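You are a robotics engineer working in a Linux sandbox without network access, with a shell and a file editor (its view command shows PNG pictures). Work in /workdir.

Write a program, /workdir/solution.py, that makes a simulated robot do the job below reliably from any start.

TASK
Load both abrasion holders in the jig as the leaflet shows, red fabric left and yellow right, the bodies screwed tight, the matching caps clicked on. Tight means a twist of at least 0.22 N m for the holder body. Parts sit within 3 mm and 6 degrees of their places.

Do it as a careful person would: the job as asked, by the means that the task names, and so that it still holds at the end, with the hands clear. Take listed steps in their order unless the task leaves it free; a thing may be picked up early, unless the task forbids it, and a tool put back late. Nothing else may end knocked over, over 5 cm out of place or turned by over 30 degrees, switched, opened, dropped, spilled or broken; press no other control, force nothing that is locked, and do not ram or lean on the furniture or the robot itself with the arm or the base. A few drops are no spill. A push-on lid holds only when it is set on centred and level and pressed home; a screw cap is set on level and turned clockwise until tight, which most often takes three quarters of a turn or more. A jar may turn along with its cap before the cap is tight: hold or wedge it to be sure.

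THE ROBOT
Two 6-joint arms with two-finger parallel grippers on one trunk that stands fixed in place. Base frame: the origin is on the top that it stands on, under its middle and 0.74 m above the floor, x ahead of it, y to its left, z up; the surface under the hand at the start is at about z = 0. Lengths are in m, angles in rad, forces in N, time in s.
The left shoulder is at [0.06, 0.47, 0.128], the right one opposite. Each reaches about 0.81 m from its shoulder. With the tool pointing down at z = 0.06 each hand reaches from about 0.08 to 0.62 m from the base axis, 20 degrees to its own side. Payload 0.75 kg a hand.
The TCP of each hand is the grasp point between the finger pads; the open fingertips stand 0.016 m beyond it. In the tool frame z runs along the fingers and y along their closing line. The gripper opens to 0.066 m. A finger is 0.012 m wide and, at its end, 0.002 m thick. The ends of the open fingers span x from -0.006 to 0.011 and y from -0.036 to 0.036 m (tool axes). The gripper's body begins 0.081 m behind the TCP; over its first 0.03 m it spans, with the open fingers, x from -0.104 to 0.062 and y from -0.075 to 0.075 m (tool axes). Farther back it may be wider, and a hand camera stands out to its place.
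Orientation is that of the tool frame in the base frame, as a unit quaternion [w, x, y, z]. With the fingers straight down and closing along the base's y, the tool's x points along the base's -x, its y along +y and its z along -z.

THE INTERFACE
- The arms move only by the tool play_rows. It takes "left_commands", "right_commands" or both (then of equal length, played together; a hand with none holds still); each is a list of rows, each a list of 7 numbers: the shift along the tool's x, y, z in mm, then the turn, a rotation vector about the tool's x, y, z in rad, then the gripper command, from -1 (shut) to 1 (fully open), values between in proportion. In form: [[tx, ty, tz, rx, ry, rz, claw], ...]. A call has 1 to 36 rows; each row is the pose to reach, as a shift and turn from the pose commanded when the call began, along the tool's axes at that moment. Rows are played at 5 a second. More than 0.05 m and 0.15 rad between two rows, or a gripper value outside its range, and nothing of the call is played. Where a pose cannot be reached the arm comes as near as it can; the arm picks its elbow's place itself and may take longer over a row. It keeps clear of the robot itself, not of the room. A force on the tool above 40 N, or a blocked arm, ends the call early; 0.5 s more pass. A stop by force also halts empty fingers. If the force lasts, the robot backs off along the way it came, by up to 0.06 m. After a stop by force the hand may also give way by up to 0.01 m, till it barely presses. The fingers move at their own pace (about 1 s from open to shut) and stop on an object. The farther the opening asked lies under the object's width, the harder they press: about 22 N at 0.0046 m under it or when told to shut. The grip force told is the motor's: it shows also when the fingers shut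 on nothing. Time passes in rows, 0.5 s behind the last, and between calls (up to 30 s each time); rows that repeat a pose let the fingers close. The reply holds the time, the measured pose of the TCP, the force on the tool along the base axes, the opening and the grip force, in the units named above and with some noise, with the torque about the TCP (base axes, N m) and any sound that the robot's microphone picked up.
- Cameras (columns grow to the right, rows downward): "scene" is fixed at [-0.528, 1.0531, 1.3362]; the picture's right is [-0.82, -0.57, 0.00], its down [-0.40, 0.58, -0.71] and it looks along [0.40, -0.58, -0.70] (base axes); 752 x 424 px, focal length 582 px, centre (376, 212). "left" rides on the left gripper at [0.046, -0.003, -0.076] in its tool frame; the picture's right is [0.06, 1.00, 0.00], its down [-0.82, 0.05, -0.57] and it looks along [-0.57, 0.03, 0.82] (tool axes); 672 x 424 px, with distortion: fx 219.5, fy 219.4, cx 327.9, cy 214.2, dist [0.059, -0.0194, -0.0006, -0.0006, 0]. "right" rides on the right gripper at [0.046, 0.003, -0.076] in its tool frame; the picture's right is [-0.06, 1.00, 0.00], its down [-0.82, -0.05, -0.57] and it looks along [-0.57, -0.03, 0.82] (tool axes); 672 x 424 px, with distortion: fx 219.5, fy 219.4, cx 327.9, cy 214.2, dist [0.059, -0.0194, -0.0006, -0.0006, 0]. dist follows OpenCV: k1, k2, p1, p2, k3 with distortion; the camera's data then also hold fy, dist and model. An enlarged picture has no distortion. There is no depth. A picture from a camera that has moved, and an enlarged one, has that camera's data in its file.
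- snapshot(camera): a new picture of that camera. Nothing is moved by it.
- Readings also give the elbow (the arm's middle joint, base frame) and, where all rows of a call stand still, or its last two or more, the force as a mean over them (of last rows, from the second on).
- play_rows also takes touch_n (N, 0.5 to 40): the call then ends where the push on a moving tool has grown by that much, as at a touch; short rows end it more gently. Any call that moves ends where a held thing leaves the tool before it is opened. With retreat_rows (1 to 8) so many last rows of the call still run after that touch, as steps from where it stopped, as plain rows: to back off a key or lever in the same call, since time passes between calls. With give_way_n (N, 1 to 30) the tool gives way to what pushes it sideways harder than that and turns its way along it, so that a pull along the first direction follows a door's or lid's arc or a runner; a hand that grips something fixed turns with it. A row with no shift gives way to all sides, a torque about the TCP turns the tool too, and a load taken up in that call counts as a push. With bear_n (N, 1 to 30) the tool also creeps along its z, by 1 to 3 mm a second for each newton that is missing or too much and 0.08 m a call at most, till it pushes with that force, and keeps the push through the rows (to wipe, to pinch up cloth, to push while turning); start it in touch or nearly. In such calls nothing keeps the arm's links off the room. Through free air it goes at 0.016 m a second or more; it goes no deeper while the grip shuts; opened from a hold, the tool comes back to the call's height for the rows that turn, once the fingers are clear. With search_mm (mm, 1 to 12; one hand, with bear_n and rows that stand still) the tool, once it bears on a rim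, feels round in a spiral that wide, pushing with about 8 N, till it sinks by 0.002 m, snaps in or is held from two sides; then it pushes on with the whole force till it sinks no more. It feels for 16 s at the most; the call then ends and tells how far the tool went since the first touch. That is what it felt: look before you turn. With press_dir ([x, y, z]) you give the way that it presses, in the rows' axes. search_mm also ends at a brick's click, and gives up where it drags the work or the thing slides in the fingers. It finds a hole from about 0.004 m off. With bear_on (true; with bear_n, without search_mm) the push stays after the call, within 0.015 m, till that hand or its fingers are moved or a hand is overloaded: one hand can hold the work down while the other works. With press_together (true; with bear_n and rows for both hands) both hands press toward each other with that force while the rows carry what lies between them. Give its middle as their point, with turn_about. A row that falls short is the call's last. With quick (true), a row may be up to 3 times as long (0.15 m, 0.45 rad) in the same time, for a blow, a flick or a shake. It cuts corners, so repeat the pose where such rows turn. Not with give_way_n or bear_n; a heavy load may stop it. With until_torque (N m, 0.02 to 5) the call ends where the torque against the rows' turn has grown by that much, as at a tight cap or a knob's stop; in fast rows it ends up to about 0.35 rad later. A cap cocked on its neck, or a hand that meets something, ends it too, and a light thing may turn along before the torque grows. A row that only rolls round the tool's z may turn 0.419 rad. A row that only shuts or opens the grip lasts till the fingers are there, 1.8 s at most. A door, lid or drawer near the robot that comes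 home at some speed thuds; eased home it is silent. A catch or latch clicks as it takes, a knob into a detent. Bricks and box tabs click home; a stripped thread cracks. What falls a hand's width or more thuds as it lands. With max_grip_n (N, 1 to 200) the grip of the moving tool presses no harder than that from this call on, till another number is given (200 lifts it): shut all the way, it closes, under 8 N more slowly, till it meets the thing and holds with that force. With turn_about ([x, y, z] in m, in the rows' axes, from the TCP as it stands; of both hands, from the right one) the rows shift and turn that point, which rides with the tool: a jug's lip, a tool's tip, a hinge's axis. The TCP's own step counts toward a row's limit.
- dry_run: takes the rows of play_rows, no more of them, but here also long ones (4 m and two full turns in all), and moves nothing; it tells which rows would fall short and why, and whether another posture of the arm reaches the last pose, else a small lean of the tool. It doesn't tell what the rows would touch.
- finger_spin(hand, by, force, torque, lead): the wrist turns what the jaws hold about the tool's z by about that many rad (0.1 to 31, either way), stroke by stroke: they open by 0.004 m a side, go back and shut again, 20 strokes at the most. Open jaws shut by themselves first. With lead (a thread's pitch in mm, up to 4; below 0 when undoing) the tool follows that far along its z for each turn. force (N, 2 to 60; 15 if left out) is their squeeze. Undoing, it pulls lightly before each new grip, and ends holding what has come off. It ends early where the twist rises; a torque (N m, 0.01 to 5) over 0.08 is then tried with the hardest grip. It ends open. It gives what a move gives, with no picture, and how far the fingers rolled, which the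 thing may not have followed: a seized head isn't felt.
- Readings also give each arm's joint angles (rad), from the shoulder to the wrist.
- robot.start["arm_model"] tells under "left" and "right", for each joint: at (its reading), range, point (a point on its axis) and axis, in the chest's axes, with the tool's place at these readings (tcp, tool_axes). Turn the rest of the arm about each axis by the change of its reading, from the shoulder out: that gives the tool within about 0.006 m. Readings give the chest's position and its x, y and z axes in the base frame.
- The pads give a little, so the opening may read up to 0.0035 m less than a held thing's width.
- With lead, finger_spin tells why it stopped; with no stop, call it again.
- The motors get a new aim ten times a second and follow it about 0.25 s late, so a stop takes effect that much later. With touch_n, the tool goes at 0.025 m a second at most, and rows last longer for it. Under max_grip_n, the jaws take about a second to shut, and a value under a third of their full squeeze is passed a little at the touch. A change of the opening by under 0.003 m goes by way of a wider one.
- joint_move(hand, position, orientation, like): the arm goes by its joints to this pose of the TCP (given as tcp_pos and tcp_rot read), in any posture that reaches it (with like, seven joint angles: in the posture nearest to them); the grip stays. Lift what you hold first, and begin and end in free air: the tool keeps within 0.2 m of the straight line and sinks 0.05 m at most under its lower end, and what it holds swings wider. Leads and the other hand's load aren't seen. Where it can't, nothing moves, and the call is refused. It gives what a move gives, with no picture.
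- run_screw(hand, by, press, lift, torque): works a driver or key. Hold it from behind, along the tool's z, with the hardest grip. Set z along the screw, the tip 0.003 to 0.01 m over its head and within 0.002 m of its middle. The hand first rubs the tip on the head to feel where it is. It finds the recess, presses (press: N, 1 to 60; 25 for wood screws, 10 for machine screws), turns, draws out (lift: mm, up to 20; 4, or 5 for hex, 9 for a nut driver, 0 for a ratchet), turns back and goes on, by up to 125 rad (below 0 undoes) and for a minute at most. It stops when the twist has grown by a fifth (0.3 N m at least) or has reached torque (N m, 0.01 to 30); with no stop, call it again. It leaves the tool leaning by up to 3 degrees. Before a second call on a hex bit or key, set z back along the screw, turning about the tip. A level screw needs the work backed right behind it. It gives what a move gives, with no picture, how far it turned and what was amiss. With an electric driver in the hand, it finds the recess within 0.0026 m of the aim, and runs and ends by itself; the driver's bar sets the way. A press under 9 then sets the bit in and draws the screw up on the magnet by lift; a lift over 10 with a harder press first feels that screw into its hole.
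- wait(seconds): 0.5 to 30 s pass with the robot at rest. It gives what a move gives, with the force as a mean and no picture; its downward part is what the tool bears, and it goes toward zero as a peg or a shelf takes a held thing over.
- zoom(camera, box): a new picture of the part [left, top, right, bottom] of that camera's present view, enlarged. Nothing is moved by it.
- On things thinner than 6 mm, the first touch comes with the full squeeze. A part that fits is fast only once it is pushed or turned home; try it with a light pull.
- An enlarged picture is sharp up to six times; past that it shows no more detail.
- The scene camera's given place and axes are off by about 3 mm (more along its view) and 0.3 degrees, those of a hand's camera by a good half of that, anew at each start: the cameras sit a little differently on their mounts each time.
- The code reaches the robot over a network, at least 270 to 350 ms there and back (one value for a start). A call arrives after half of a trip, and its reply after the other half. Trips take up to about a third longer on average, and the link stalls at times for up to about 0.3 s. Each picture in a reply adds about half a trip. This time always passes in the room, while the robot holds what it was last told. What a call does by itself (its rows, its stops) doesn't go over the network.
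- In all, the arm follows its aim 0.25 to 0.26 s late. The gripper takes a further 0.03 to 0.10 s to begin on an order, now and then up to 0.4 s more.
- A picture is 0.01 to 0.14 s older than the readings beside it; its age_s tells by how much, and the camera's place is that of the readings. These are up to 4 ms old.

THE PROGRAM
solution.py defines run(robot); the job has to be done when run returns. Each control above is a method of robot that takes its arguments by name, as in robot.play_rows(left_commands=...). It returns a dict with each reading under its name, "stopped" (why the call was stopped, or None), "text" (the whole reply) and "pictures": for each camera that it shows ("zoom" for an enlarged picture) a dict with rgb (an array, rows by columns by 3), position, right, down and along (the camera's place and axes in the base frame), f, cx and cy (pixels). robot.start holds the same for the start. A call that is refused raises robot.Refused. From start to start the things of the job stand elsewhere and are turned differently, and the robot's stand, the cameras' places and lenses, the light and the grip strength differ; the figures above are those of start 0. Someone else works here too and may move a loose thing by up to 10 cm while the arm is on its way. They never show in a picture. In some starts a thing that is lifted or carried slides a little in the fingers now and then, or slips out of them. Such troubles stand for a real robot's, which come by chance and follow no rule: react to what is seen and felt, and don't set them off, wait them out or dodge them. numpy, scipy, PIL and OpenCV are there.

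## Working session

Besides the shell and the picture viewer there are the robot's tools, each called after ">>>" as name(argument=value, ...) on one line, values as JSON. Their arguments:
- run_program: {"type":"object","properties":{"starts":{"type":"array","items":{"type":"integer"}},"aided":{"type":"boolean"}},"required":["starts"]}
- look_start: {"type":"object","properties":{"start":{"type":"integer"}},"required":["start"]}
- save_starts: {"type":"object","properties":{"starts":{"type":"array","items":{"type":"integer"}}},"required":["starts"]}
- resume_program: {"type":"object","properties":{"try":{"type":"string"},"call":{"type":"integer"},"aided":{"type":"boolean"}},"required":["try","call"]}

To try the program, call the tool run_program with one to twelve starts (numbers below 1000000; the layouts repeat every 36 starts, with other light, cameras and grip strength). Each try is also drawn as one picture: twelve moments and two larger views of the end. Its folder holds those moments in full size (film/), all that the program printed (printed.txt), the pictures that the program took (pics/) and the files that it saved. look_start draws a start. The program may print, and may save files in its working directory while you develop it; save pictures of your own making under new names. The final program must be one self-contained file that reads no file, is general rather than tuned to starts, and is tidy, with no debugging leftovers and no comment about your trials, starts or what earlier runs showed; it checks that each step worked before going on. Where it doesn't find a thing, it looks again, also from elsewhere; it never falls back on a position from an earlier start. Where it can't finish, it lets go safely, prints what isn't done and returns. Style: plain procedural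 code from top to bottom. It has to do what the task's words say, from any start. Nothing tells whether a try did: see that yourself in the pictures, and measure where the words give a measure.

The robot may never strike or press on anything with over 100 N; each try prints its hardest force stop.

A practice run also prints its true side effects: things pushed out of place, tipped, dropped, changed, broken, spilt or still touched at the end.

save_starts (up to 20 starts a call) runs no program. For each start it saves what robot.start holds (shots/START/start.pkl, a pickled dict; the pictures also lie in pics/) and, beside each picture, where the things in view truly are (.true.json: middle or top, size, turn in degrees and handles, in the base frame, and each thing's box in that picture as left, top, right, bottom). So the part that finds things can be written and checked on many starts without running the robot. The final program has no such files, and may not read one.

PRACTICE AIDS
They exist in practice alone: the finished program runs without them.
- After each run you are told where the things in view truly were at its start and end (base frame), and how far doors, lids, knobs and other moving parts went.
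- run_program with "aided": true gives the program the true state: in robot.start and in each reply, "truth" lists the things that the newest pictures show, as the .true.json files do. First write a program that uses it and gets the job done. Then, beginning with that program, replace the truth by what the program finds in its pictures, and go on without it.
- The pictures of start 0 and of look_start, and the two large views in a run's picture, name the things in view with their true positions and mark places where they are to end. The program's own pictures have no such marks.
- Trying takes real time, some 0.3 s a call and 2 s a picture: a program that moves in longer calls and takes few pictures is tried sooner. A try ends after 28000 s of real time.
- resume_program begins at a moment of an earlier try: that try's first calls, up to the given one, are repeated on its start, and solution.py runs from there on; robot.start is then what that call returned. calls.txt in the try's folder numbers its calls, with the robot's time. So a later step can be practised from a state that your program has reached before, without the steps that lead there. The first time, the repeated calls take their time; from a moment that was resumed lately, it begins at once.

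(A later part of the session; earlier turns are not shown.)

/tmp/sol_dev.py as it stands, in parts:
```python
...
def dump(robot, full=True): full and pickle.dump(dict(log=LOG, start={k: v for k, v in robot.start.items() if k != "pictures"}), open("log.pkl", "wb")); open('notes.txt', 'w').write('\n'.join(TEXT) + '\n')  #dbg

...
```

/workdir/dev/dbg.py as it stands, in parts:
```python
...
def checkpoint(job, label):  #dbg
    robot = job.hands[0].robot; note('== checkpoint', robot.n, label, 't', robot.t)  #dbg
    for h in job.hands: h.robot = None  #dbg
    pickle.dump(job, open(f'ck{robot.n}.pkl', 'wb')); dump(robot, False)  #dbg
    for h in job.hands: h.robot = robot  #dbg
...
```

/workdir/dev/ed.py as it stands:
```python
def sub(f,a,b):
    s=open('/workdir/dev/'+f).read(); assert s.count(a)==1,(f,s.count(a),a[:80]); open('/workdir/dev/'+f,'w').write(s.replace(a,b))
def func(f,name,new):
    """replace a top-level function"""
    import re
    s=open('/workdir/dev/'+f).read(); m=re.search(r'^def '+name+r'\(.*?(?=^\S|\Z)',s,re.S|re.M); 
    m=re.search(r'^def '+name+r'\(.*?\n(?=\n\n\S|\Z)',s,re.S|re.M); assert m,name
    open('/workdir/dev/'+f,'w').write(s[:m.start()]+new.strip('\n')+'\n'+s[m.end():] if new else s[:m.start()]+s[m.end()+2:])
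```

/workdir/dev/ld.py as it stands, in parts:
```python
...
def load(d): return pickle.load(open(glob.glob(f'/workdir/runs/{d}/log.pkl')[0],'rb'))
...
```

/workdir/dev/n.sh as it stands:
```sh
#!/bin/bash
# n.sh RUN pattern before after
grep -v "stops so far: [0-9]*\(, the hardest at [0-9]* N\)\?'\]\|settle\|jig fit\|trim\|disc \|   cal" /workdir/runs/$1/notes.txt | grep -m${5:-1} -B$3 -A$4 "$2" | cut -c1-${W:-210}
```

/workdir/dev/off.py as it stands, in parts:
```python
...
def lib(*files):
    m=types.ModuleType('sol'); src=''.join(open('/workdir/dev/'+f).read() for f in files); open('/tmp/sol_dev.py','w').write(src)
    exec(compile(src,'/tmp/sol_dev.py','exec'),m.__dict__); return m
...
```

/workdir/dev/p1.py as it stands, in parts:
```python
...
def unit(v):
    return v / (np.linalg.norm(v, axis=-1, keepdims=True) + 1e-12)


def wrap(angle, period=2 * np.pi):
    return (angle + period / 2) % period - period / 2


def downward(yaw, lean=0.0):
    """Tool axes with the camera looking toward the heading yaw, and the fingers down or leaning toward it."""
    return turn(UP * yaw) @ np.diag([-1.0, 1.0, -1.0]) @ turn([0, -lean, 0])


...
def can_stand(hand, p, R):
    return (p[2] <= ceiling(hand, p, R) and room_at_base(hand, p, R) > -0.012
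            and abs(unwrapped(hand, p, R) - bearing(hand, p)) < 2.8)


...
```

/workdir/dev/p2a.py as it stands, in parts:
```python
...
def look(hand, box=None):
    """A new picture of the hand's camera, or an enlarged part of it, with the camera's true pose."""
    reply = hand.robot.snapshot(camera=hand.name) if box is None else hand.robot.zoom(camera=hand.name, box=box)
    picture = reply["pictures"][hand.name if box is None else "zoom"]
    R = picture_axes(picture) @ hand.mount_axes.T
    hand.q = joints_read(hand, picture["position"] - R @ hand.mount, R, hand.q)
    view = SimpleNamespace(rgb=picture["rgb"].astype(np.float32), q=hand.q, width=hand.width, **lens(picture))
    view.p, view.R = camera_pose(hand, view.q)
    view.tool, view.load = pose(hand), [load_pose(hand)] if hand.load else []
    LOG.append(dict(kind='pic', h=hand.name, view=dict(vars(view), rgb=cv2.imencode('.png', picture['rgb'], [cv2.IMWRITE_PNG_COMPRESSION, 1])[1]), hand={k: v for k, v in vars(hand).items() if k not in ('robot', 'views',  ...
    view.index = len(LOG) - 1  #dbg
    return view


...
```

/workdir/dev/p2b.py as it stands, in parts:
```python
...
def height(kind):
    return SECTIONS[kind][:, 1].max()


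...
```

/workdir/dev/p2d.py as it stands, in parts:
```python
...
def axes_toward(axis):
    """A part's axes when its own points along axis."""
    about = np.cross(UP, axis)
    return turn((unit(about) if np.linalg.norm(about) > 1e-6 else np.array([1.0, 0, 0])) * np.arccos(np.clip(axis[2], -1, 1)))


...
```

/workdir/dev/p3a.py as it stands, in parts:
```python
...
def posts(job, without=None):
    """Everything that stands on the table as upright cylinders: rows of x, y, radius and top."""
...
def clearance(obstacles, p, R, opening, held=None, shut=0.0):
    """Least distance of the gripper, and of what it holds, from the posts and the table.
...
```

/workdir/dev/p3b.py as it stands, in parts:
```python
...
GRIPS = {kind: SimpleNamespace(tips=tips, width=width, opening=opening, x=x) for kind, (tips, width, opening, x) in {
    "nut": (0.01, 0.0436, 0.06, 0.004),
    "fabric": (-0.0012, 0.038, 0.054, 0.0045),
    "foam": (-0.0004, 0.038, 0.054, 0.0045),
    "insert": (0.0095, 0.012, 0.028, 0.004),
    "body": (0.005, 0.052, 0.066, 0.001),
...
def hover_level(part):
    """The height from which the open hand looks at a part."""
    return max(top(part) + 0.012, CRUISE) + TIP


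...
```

```bash
cd /workdir/runs; for r in 023_start16 023_start39 023_start13; do ls -la $r | grep -v "ck[0-9]*.pkl"; cat $r/printed.txt | tail -5 | cut -c1-200; tail -3 $r/calls.txt | cut -c1-200; done; tail -5 023_start39/notes.txt | cut -c1-200; free -m; df -h /workdir /tmp; du -sh /workdir/runs; ulimit -a | head -20; cat /sys/fs/cgroup/memory.max /sys/fs/cgroup/memory.peak /sys/fs/cgroup/memory.events 2>/dev/null
```

```text
total 766524
drwxr-xr-x  4 agent agent      4096 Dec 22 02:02 .
drwxr-xr-x 76 agent agent      4096 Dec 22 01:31 ..
-rw-r--r--  1 agent agent     14616 Jan  1  1970 calls.txt
drwxr-xr-x  2 agent agent      4096 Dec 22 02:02 film
-rw-r--r--  1 agent agent   1420329 Jan  1  1970 film.png
-rw-r--r--  1 agent agent 224720726 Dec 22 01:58 log.pkl
-rw-r--r--  1 agent agent     43677 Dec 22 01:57 notes.txt
drwxr-xr-x  2 agent agent     20480 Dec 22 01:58 pics
-rw-r--r--  1 agent agent       158 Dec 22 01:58 printed.txt
-rw-r--r--  1 agent agent    112882 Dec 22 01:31 solution.py
t 1578.8 cpu 185 wall 1631 [8, 8] [' fabric [235.92  13.54  56.19]', 'dropped', 'm [247.2  111.57  42.58]', 'dropped', 'y [239.99 164.16  53.8 ]', 'dropped']
680 1572.7 s play_rows
681 1573.0 s snapshot
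682 1578.8 s play_rows
total 281000
drwxr-xr-x  4 agent agent     4096 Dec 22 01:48 .
drwxr-xr-x 76 agent agent     4096 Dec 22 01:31 ..
-rw-r--r--  1 agent agent     6642 Jan  1  1970 calls.txt
drwxr-xr-x  2 agent agent     4096 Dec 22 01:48 film
-rw-r--r--  1 agent agent  1485547 Jan  1  1970 film.png
-rw-r--r--  1 agent agent    20658 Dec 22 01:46 notes.txt
drwxr-xr-x  2 agent agent    12288 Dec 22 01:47 pics
-rw-r--r--  1 agent agent        0 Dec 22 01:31 printed.txt
-rw-r--r--  1 agent agent   112882 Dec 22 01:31 solution.py
318 795.7 s play_rows
319 796.0 s snapshot
320 796.7 s zoom
total 1379524
drwxr-xr-x  4 agent agent      4096 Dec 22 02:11 .
drwxr-xr-x 76 agent agent      4096 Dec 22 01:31 ..
-rw-r--r--  1 agent agent     16111 Jan  1  1970 calls.txt
drwxr-xr-x  2 agent agent      4096 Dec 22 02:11 film
-rw-r--r--  1 agent agent   1463097 Jan  1  1970 film.png
-rw-r--r--  1 agent agent 811531686 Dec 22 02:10 log.pkl
-rw-r--r--  1 agent agent     49809 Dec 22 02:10 notes.txt
drwxr-xr-x  2 agent agent     20480 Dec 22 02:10 pics
-rw-r--r--  1 agent agent       151 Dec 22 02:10 printed.txt
-rw-r--r--  1 agent agent    112882 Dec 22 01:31 solution.py
t 1957.4 cpu 283 wall 2336 [8, 8] [' [125.22  19.8   49.28]', 'dropped', 'm [163.33  68.19  59.84]', 'dropped', 'y [262.96 332.91  58.79]', 'dropped']
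746 1949.0 s play_rows
747 1950.2 s snapshot
748 1957.4 s play_rows
   jig fit 290 [ 0.   -0.12 -0.24] [0.13 0.02 0.01] 160 1.0 0.17
   trim [-0.22 -0.02 -0.43]
   truth [('steel insert', [4.0, 68.0], [0.016, 0.034], 0)]
   inspect 290 insert 0.65 [ 0.86 -1.63  0.    0.    0.   -0.02]
== checkpoint 291 insert t 715.3
               total        used        free      shared  buff/cache   available
Mem:            3987         404        2373          13        1472        3582
Swap:              0           0           0
Filesystem      Size  Used Avail Use% Mounted on
/dev/vda        252G   16G   66G  20% /
/dev/vda        252G   16G   66G  20% /
14G	/workdir/runs
real-time non-blocking time  (microseconds, -R) unlimited
core file size              (blocks, -c) 0
data seg size               (kbytes, -d) unlimited
scheduling priority                 (-e) 0
file size                   (blocks, -f) unlimited
pending signals                     (-i) 15864
max locked memory           (kbytes, -l) 8192
max memory size             (kbytes, -m) unlimited
open files                          (-n) 20000
pipe size                (512 bytes, -p) 8
POSIX message queues         (bytes, -q) 819200
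real-time priority                  (-r) 0
stack size                  (kbytes, -s) 8192
cpu time                   (seconds, -t) unlimited
max user processes                  (-u) 15864
virtual memory              (kbytes, -v) unlimited
file locks                          (-x) unlimited
```

```bash
cd /workdir/dev; for s in 13 15 16 18 19 36 37 39; do echo "=== $s"; grep -e '^!!' -e '^found' -e '^survey' -e '^== check' ../runs/023_start$s/notes.txt | grep -A1 -e '^!!' -e '^found' | grep -v -e '^--' -e 'trouble dropped'| cut -c1-200 | uniq | head -24; done
```

```text
=== 13
!! DROP nut [125.22  19.8   49.28]
found nut mat [105.88   4.77   6.95] [0. 0. 1.] [([0.115, 0.019, 0.007], 0)]
== checkpoint 94 nut t 255.1
!! DROP foam [163.33  68.19  59.84]
found foam loose [222.74 120.29  15.75] [-0.29  0.25  0.92] [([0.232, 0.134, 0.017], 22)]
== checkpoint 274 foam t 643.1
!! DROP body [262.96 332.91  58.79]
found body mat [261.82 407.77  20.5 ] [0. 0. 1.] [([0.273, 0.423, 0.021], 0)]
== checkpoint 462 body t 1106.4
!! trouble the left arm finds no free way
== checkpoint 555 spindle t 1371.5
!! DROP weight [377.44 288.3  132.44]
survey 16 [('red cap', 130, 50, 4.2), ('weight', 285, -293, 2.1), ('yellow cap', 120, 220, 1.6), ('weight', 442, 257, 0.9)]
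=== 15
!! DROP foam [295.72  62.99  58.38]
found foam loose [353.74 104.65   5.78] [-0.04  0.    1.  ] [([0.341, 0.099, 0.007], 0)]
== checkpoint 229 foam t 508.5
!! trouble the right arm was stopped (stopped in row 7 (right hand): the held thing left the tool; the commanded pose is now the measured one)
found insert mat [ 216.86 -226.54    9.2 ] [0. 0. 1.] [([0.204, -0.231, 0.009], 0)]
== checkpoint 325 body t 732.4
!! DROP spindle [375.41  -9.84  75.1 ]
found spindle loose [416.76  35.92   6.5 ] [-0.08  1.    0.04] [([0.404, 0.032, 0.009], 85), ([0.362, -0.066, 0.051], 0)]
!! trouble the spindle cannot be gripped as it lies
found spindle loose [416.72  35.9    6.51] [-0.08  1.    0.03] [([0.404, 0.032, 0.009], 85), ([0.362, -0.066, 0.051], 0)]
!! trouble the spindle cannot be gripped as it lies
found spindle loose [417.04  36.08   5.89] [-0.09  0.99  0.07] [([0.404, 0.032, 0.009], 85), ([0.362, -0.066, 0.051], 0)]
!! trouble the spindle cannot be gripped as it lies
found spindle loose [416.76  35.85   6.2 ] [-0.08  1.    0.04] [([0.404, 0.032, 0.009], 85), ([0.362, -0.066, 0.051], 0)]
!! trouble the spindle cannot be gripped as it lies
found spindle loose [416.6   36.01   6.53] [-0.08  1.    0.04] [([0.404, 0.032, 0.009], 85), ([0.362, -0.066, 0.051], 0)]
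!! trouble the spindle cannot be gripped as it lies
found spindle loose [416.57  35.87   6.35] [-0.08  1.    0.04] [([0.404, 0.032, 0.009], 85), ([0.362, -0.066, 0.051], 0)]
!! trouble the spindle cannot be gripped as it lies
found spindle loose [416.74  35.96   6.18] [-0.08  1.    0.05] [([0.404, 0.032, 0.009], 85), ([0.362, -0.066, 0.051], 0)]
!! trouble the spindle cannot be gripped as it lies
=== 16
!! DROP red fabric [235.92  13.54  56.19]
found red fabric mat [306.1  -19.48   0.9 ] [0. 0. 1.] [([0.321, -0.017, 0.001], 0)]
== checkpoint 174 yellow fabric t 378.1
!! DROP foam [247.2  111.57  42.58]
found foam loose [246.42 108.14  13.08] [-0.02 -0.01  1.  ] [([0.262, 0.11, 0.014], 0)]
== checkpoint 239 foam t 530.4
!! DROP body [239.99 164.16  53.8 ]
found body mat [231.43 241.91  20.5 ] [0. 0. 1.] [([0.247, 0.244, 0.021], 0)]
== checkpoint 400 body t 927.9
!! DROP yellow cap [ 75.54 265.1   50.99]
found yellow cap mat [ 60.42 336.15   7.95] [0. 0. 1.] [([0.078, 0.34, 0.008], 0)]
== checkpoint 521 spindle t 1235.5
=== 18
!! DROP nut [ 78.69 143.14  45.14]
found nut mat [ 36.26 169.04   6.95] [0. 0. 1.] [([0.021, 0.15, 0.007], 0)]
== checkpoint 92 nut t 257.1
!! DROP insert [ 275.31 -104.74   44.83]
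found insert mat [ 275.5  -185.06    9.2 ] [0. 0. 1.] [([0.264, -0.199, 0.009], 0)]
== checkpoint 303 body t 713.2
!! trouble the body is not where it was
survey 16 [('weight', 158, -93, 3.8), ('yellow cap', 357, 312, 2.9), ('red cap', 423, -149, 2.2), ('weight', 280, 415, 1.8), ('body', 371, 265, 1.2), ('body', 27, -308, 0.9)]
!! DROP spindle [325.7   10.62  82.82]
found spindle loose [350.12 -25.41  12.34] [ 0.92 -0.4   0.  ] [([0.337, -0.04, 0.014], 89), ([0.362, -0.066, 0.051], 0)]
!! trouble the spindle cannot be gripped as it lies
found spindle loose [350.05 -25.96  13.02] [ 0.92 -0.38  0.03] [([0.337, -0.04, 0.014], 89), ([0.362, -0.066, 0.051], 0)]
!! trouble the spindle cannot be gripped as it lies
found spindle loose [350.06 -26.    13.16] [ 0.92 -0.38  0.03] [([0.337, -0.04, 0.014], 89), ([0.362, -0.066, 0.051], 0)]
!! trouble the spindle cannot be gripped as it lies
found spindle loose [350.19 -25.21  12.18] [ 0.92 -0.4   0.02] [([0.337, -0.04, 0.014], 89), ([0.362, -0.066, 0.051], 0)]
!! trouble the spindle cannot be gripped as it lies
found spindle loose [350.41 -25.59  10.7 ] [ 0.92 -0.39  0.09] [([0.337, -0.04, 0.014], 89), ([0.362, -0.066, 0.051], 0)]
!! trouble the spindle cannot be gripped as it lies
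found spindle loose [350.27 -25.19  11.84] [ 0.92 -0.4   0.02] [([0.337, -0.04, 0.014], 89), ([0.362, -0.066, 0.051], 0)]
!! trouble the spindle cannot be gripped as it lies
found spindle loose [350.37 -25.67  10.98] [ 0.92 -0.39  0.08] [([0.337, -0.04, 0.014], 89), ([0.362, -0.066, 0.051], 0)]
!! trouble the spindle cannot be gripped as it lies
=== 19
!! DROP red fabric [252.06 101.97  49.77]
found red fabric loose [198.38  50.9    6.68] [-0.34  0.    0.94] [([0.207, 0.059, 0.007], 20)]
!! trouble the red fabric cannot be gripped as it lies
found red fabric loose [198.43  50.82   6.45] [-0.33  0.01  0.94] [([0.207, 0.059, 0.007], 20)]
!! trouble the red fabric cannot be gripped as it lies
found red fabric loose [198.5   50.9    6.86] [-0.34  0.    0.94] [([0.207, 0.059, 0.007], 20)]
!! trouble the red fabric cannot be gripped as it lies
found red fabric loose [198.37  50.96   6.83] [-0.33  0.    0.94] [([0.207, 0.059, 0.007], 20)]
!! trouble the red fabric cannot be gripped as it lies
found red fabric loose [198.41  50.95   6.62] [-0.33  0.    0.95] [([0.207, 0.059, 0.007], 20)]
!! trouble the red fabric cannot be gripped as it lies
found red fabric loose [198.48  50.91   6.76] [-0.32  0.01  0.95] [([0.207, 0.059, 0.007], 20)]
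!! trouble the red fabric cannot be gripped as it lies
found red fabric loose [198.35  50.9    6.77] [-0.34  0.    0.94] [([0.207, 0.059, 0.007], 20)]
!! trouble the red fabric cannot be gripped as it lies
=== 36
!! DROP nut [260.1   81.25  44.5 ]
found nut mat [260.34 152.     6.95] [0. 0. 1.] [([0.263, 0.153, 0.007], 0)]
== checkpoint 97 nut t 257.1
!! DROP yellow fabric [179.64 -47.06  76.76]
found yellow fabric loose [222.02 -23.27  10.91] [-0.08 -0.13  0.99] [([0.262, 0.01, 0.012], 0), ([0.225, -0.022, 0.012], 8)]
== checkpoint 232 foam t 564.5
!! DROP body [ 172.16 -154.54   54.37]
found body mat [ 109.9  -203.18   20.5 ] [0. 0. 1.] [([0.113, -0.202, 0.021], 0)]
!! DROP red cap [159.53 -26.02  45.68]
found red cap mat [165.79 -14.85   7.95] [0. 0. 1.] [([0.169, -0.014, 0.008], 0)]
== checkpoint 552 spindle t 1357.2
=== 37
!! DROP nut [272.86 115.72  34.24]
found nut loose [263.93 118.51  17.82] [ 0.1  -0.1   0.99] [([0.255, 0.115, 0.019], 8)]
== checkpoint 93 nut t 246.5
!! DROP red fabric [268.67 117.37  42.6 ]
found red fabric loose [242.31 117.01  17.73] [-0.51  0.09  0.86] [([0.233, 0.113, 0.018], 31), ([0.362, 0.151, 0.02], 0)]
!! trouble the red fabric does not sit as it should
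found red fabric loose [272.85 112.08  19.21] [-0.25  0.14  0.96] [([0.264, 0.108, 0.018], 28), ([0.362, 0.151, 0.02], 0)]
!! trouble the red fabric does not sit as it should
found red fabric loose [273.54 111.54  15.52] [-0.12  0.19  0.98] [([0.264, 0.108, 0.018], 27), ([0.362, 0.151, 0.02], 0)]
!! trouble the fingers do not get round the red fabric
found red fabric loose [272.88 112.    18.49] [-0.24  0.17  0.95] [([0.264, 0.108, 0.018], 27), ([0.362, 0.151, 0.02], 0)]
!! trouble the left hand does not hold the fabric
found red fabric loose [273.56 110.33  13.4 ] [-0.05  0.12  0.99] [([0.264, 0.108, 0.018], 27), ([0.362, 0.151, 0.02], 0)]
!! trouble the red fabric cannot be gripped as it lies
found red fabric loose [273.53 110.69  14.28] [-0.07  0.22  0.97] [([0.264, 0.108, 0.018], 27), ([0.362, 0.151, 0.02], 0)]
!! trouble the left arm was stopped (stopped in row 7 (left hand): the force on the tool passed its limit at 44 N (the readings are from after the stop); the commanded pose is now the measured one)
found red fabric loose [273.77 111.19  13.91] [-0.06  0.18  0.98] [([0.264, 0.108, 0.018], 28), ([0.362, 0.151, 0.02], 0)]
!! trouble the fingers do not get round the red fabric
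=== 39
!! DROP nut [232.4   38.87  44.49]
found nut loose [195.86 101.46   9.05] [ 0.07 -0.12  0.99] [([0.199, 0.12, 0.007], 0)]
== checkpoint 104 nut t 315.1
```

```bash
cd /workdir/dev; W=200 ./n.sh 023_start37 'DROP red fabric' 0 52 1 | grep -v -e anchor -e spot
```

```text
!! DROP red fabric [268.67 117.37  42.6 ]
!! trouble dropped
found red fabric loose [242.31 117.01  17.73] [-0.51  0.09  0.86] [([0.233, 0.113, 0.018], 31), ([0.362, 0.151, 0.02], 0)]
pick left red fabric [242.77 116.93  16.96] yaw -0.18 -0.0 room -2.4 t 402.4
   seen 162 red fabric 0.97 [0.01 0.05 0.78] [-0.49  0.08  0.87]
   lower [0.64 1.03 0.69]
   gripped red fabric 36.7 33.0 [0.84 1.35 0.18]
set down left red fabric [167.5 112.5   0. ] yaw -1.4 room 11.74 t 424.5
   held 172 fabric 0.99 0.99 [ 0.36 -0.69  0.64] -0.54
   down [ 1.18 -0.91 -0.18]
pick left red fabric [168.76 111.11   0.  ] yaw -0.35 -0.0 room 13.73 t 442.0
   seen 178 red fabric 1.0 [ 0.93 -1.67  0.57] [ 0. -0.  1.]
   lower [-0.08 -0.57  0.65]
   gripped red fabric 36.3 33.1 [ 0.02 -0.86  0.55]
set in left red fabric 1 yaw -0.87 0.0 t 458.5
   held 188 fabric 0.9 0.85 [-0.18 -0.54  0.65] 0.0
   held 192 fabric 0.92 0.96 [-0.17 -0.53  0.64] 0.0
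   held 195 fabric 0.91 0.93 [-0.17 -0.54  0.61] 0.0
   lined up 2 [ 0.42 -0.12 -0.6 ]
   over the nut [ 0.2  -0.75 -0.25]
   felt 8.02 
!! trouble the red fabric does not sit as it should
found red fabric loose [272.85 112.08  19.21] [-0.25  0.14  0.96] [([0.264, 0.108, 0.018], 28), ([0.362, 0.151, 0.02], 0)]
   felt 8.86 
!! trouble the red fabric does not sit as it should
found red fabric loose [273.54 111.54  15.52] [-0.12  0.19  0.98] [([0.264, 0.108, 0.018], 27), ([0.362, 0.151, 0.02], 0)]
pick left red fabric [273.65 111.37  14.65] yaw -1.39 -0.14 room -3.96 t 599.9
   seen 250 red fabric 0.89 [ 0.65 -0.19  0.46] [-0.12  0.18  0.98]
   lower [ 1.12 -0.35  3.51]
!! trouble the fingers do not get round the red fabric
```

```bash
cd /workdir/dev; cat > slim.py <<'E'
import pickle,sys,glob,os
for d in sys.argv[1:]:
    f=d+'/log.pkl'
    try:
        D=pickle.load(open(f,'rb'))
        for e in D['log']:
            if e['kind']=='pic': e['hand'].pop('glimpses',None)
        pickle.dump(D,open(f,'wb')); del D
    except Exception as e: print(d,repr(e)[:80]); os.path.exists(f) and os.remove(f)
    for c in glob.glob(d+'/ck*.pkl'):
        if os.path.getsize(c)>1e6:
            j=pickle.load(open(c,'rb'))
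            for h in j.hands: h.glimpses=[]
            pickle.dump(j,open(c,'wb'))
E
python slim.py ../runs/022_* ../runs/023_*; du -sh ../runs
python - <<'E'
from ed import *
sub('p2a.py',"('robot', 'views', 'reply', 'load')","('robot', 'views', 'reply', 'load', 'glimpses')")
sub('dbg.py',"    for h in job.hands: h.robot = None  #dbg","    for h in job.hands: h.robot = None; h.glimpses = []  #dbg")
E
```

```text
../runs/023_start16 EOFError('Ran out of input')
../runs/023_start39 FileNotFoundError(2, 'No such file or directory')
4.9G	../runs
```

```bash
cd /workdir/dev; cat > t18.py <<'E'
from off import *
S=lib('p1.py','p2a.py','p2b.py','p2c.py','p2d.py','p3a.py','p3b.py')
def case(run,name,c,axis):
    ck=max(glob.glob(f'/workdir/runs/{run}/ck*.pkl'),key=lambda f:int(f.split('ck')[-1][:-4])); job=pickle.load(open(ck,'rb'))
    part=max([p for p in job.parts if p.name==name and p.place!='jig'],key=lambda p:p.p[1])
    part.R=S.axes_toward(S.unit(np.array(axis))); part.p=np.array(c)/1000-part.R[:,2]*S.height(part.kind)/2; part.place='loose'
    return job,part
CASES=[('023_start15','spindle',[416.76,35.92,6.5],[-.08,1,.04]),('023_start18','spindle',[350.12,-25.41,12.34],[.92,-.4,0]),('023_start19','red fabric',[198.38,50.9,6.68],[-.34,0,.94])]
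if __name__=='__main__':
  for c in CASES:
    job,part=case(*c); print(c,job.jig,job.leaflet); ob=S.posts(job,part); g=S.GRIPS[part.kind]
    toward=np.arctan2(part.R[1,2],part.R[0,2])
    for h in job.hands:
      for yaw in (toward,toward+np.pi):
        for lean in (0,.35,-.35,.7):
          R=S.downward(yaw,lean); out=[]
          for along in ((.01,.025,.04,.06,.07,.085) if part.kind=='spindle' else (0,)):
            p=part.p+part.R[:,2]*along-R@[g.x,0,S.TIP-.0045]
            out.append((int(S.can_stand(h,np.r_[p[:2],S.hover_level(part)],R)),round(S.clearance(ob,p,R,g.opening,None,g.width)*1000),round(S.clearance(ob,p,R,g.width+.01,None,g.width)*1000)))
          if any(o[0] for o in out): print(h.name,round(S.wrap(yaw),2),lean,out)
E
python t18.py; python show.py 023_start15 $(grep spot ../runs/023_start15/notes.txt | tail -1 | sed 's/.*spot \[\([0-9]*\), \([0-9]*\), \([0-9]*\)\].*/\1 \2/') full; cp /tmp/m.png /tmp/a.png;  python show.py 023_start18 $(grep spot ../runs/023_start18/notes.txt | tail -1 | sed 's/.*spot \[\([0-9]*\), \([0-9]*\), \([0-9]*\)\].*/\1 \2/') full plain; python -c "
import cv2,numpy as np
cv2.imwrite('/tmp/m.png',cv2.resize(np.vstack([cv2.imread('/tmp/a.png'),cv2.imread('/tmp/m.png')]),None,fx=.7,fy=.7,interpolation=cv2.INTER_AREA))"
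```

```text
('023_start15', 'spindle', [416.76, 35.92, 6.5], [-0.08, 1, 0.04]) [ 0.274 -0.035  0.   ] [ 0.45457263 -0.1143323   0.195     ]
left 1.65 0 [(0, -11, -11), (1, -11, -11), (1, -11, -11), (1, -11, -11), (1, -11, -11), (1, -11, -11)]
left 1.65 -0.35 [(1, -11, -11), (1, -11, -11), (1, -11, -11), (1, -11, -11), (1, -11, -11), (1, -11, -11)]
left -1.49 0 [(0, -11, -11), (1, -11, -11), (1, -11, -11), (1, -11, -11), (1, -11, -11), (1, -11, -11)]
left -1.49 0.35 [(1, -11, -11), (1, -11, -11), (1, -11, -11), (1, -11, -11), (1, -11, -11), (1, -11, -11)]
left -1.49 0.7 [(1, -11, -11), (1, -11, -11), (1, -11, -11), (1, -11, -11), (1, -11, -11), (1, -11, -11)]
right 1.65 0 [(1, -11, -11), (0, -11, -11), (0, -11, -11), (0, -11, -11), (0, -11, -11), (0, -11, -11)]
right 1.65 0.35 [(1, -11, -11), (1, -11, -11), (1, -11, -11), (1, -11, -11), (1, -11, -11), (1, -11, -11)]
right 1.65 0.7 [(1, -11, -11), (1, -11, -11), (1, -11, -11), (1, -11, -11), (1, -11, -11), (1, -11, -11)]
right -1.49 0 [(1, -11, -11), (0, -11, -11), (0, -11, -11), (0, -11, -11), (0, -11, -11), (0, -11, -11)]
right -1.49 -0.35 [(1, -11, -11), (1, -11, -11), (1, -11, -11), (1, -11, -11), (1, -11, -11), (1, -11, -11)]
('023_start18', 'spindle', [350.12, -25.41, 12.34], [0.92, -0.4, 0]) [ 0.274 -0.026  0.   ] [ 0.45751728 -0.11846743  0.03      ]
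left -0.41 0 [(1, -4, -4), (1, -1, 0), (1, -5, -5), (0, -9, -9), (0, -12, -12), (0, -12, -12)]
left -0.41 0.35 [(1, -7, -7), (1, -2, -1), (1, -1, 2), (1, -6, -4), (1, -11, -11), (1, -12, -12)]
left -0.41 0.7 [(1, -11, -11), (1, -11, -11), (1, -11, -11), (1, -11, -11), (1, -11, -11), (1, -12, -12)]
left 2.73 0 [(1, -4, -4), (1, 0, 0), (1, -4, -1), (0, -9, -9), (0, -12, -12), (0, -12, -12)]
left 2.73 -0.35 [(1, -7, -7), (1, -2, -1), (1, -3, -3), (1, -6, -3), (1, -12, -12), (1, -12, -12)]
right -0.41 0 [(1, -4, -4), (1, -1, 0), (1, -5, -5), (1, -9, -9), (1, -12, -12), (1, -12, -12)]
right -0.41 0.35 [(1, -7, -7), (1, -2, -1), (1, -1, 2), (1, -6, -4), (1, -11, -11), (1, -12, -12)]
right -0.41 -0.35 [(1, -5, -5), (1, -9, -9), (1, -11, -11), (1, -11, -11), (1, -12, -12), (1, -12, -12)]
right -0.41 0.7 [(1, -11, -11), (1, -11, -11), (1, -11, -11), (1, -11, -11), (1, -11, -11), (1, -12, -12)]
right 2.73 0 [(1, -4, -4), (1, 0, 0), (1, -4, -1), (1, -9, -9), (1, -12, -12), (1, -12, -12)]
right 2.73 0.35 [(1, -6, -5), (1, -6, -6), (1, -9, -9), (1, -9, -9), (1, -12, -12), (1, -12, -12)]
right 2.73 -0.35 [(1, -7, -7), (1, -2, -1), (1, -3, -3), (1, -6, -3), (1, -12, -12), (1, -12, -12)]
right 2.73 0.7 [(1, -11, -11), (1, -11, -11), (1, -11, -11), (1, -12, -12), (1, -12, -12), (1, -12, -12)]
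('023_start19', 'red fabric', [198.38, 50.9, 6.68], [-0.34, 0, 0.94]) [0.253 0.052 0.   ] [ 0.47202445  0.05590786 -0.135     ]
left -3.14 0 [(1, -5, -5)]
left -3.14 0.35 [(1, -6, -6)]
left -3.14 -0.35 [(1, -4, -4)]
left -3.14 0.7 [(1, -9, -9)]
left 0.0 0 [(1, -5, -5)]
left 0.0 0.35 [(1, -5, -5)]
left 0.0 -0.35 [(1, -8, -8)]
left 0.0 0.7 [(1, -14, -14)]
right -3.14 0 [(1, -5, -5)]
right -3.14 0.35 [(1, -6, -6)]
right -3.14 -0.35 [(1, -4, -4)]
right 0.0 0 [(1, -5, -5)]
right 0.0 0.35 [(1, -5, -5)]
right 0.0 -0.35 [(1, -8, -8)]
right 0.0 0.7 [(1, -14, -14)]Traceback (most recent call last):
  File "/workdir/dev/show.py", line 8, in <module>
    e=L[i]; v,h=getview(e); fits=[] if plain else e.get('fits',[])
                ~~~~~~~^^^
  File "/workdir/dev/off.py", line 12, in getview
    v=NS(**e['view']); v.rgb=(v.rgb if v.rgb.ndim==3 else cv2.imdecode(v.rgb,1)).astype('f4'); v.index=-1; h=NS(**e['hand']); h.views=[]; return v,h
           ~^^^^^^^^
KeyError: 'view'
Traceback (most recent call last):
  File "<string>", line 3, in <module>
    cv2.imwrite('/tmp/m.png',cv2.resize(np.vstack([cv2.imread('/tmp/a.png'),cv2.imread('/tmp/m.png')]),None,fx=.7,fy=.7,interpolation=cv2.INTER_AREA))
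                                        ~~~~~~~~~^^^^^^^^^^^^^^^^^^^^^^^^^^^^^^^^^^^^^^^^^^^^^^^^^^^^^
ValueError: all the input array dimensions except for the concatenation axis must match exactly, but along dimension 1, the array at index 0 has size 1536 and the array at index 1 has size 1344
```

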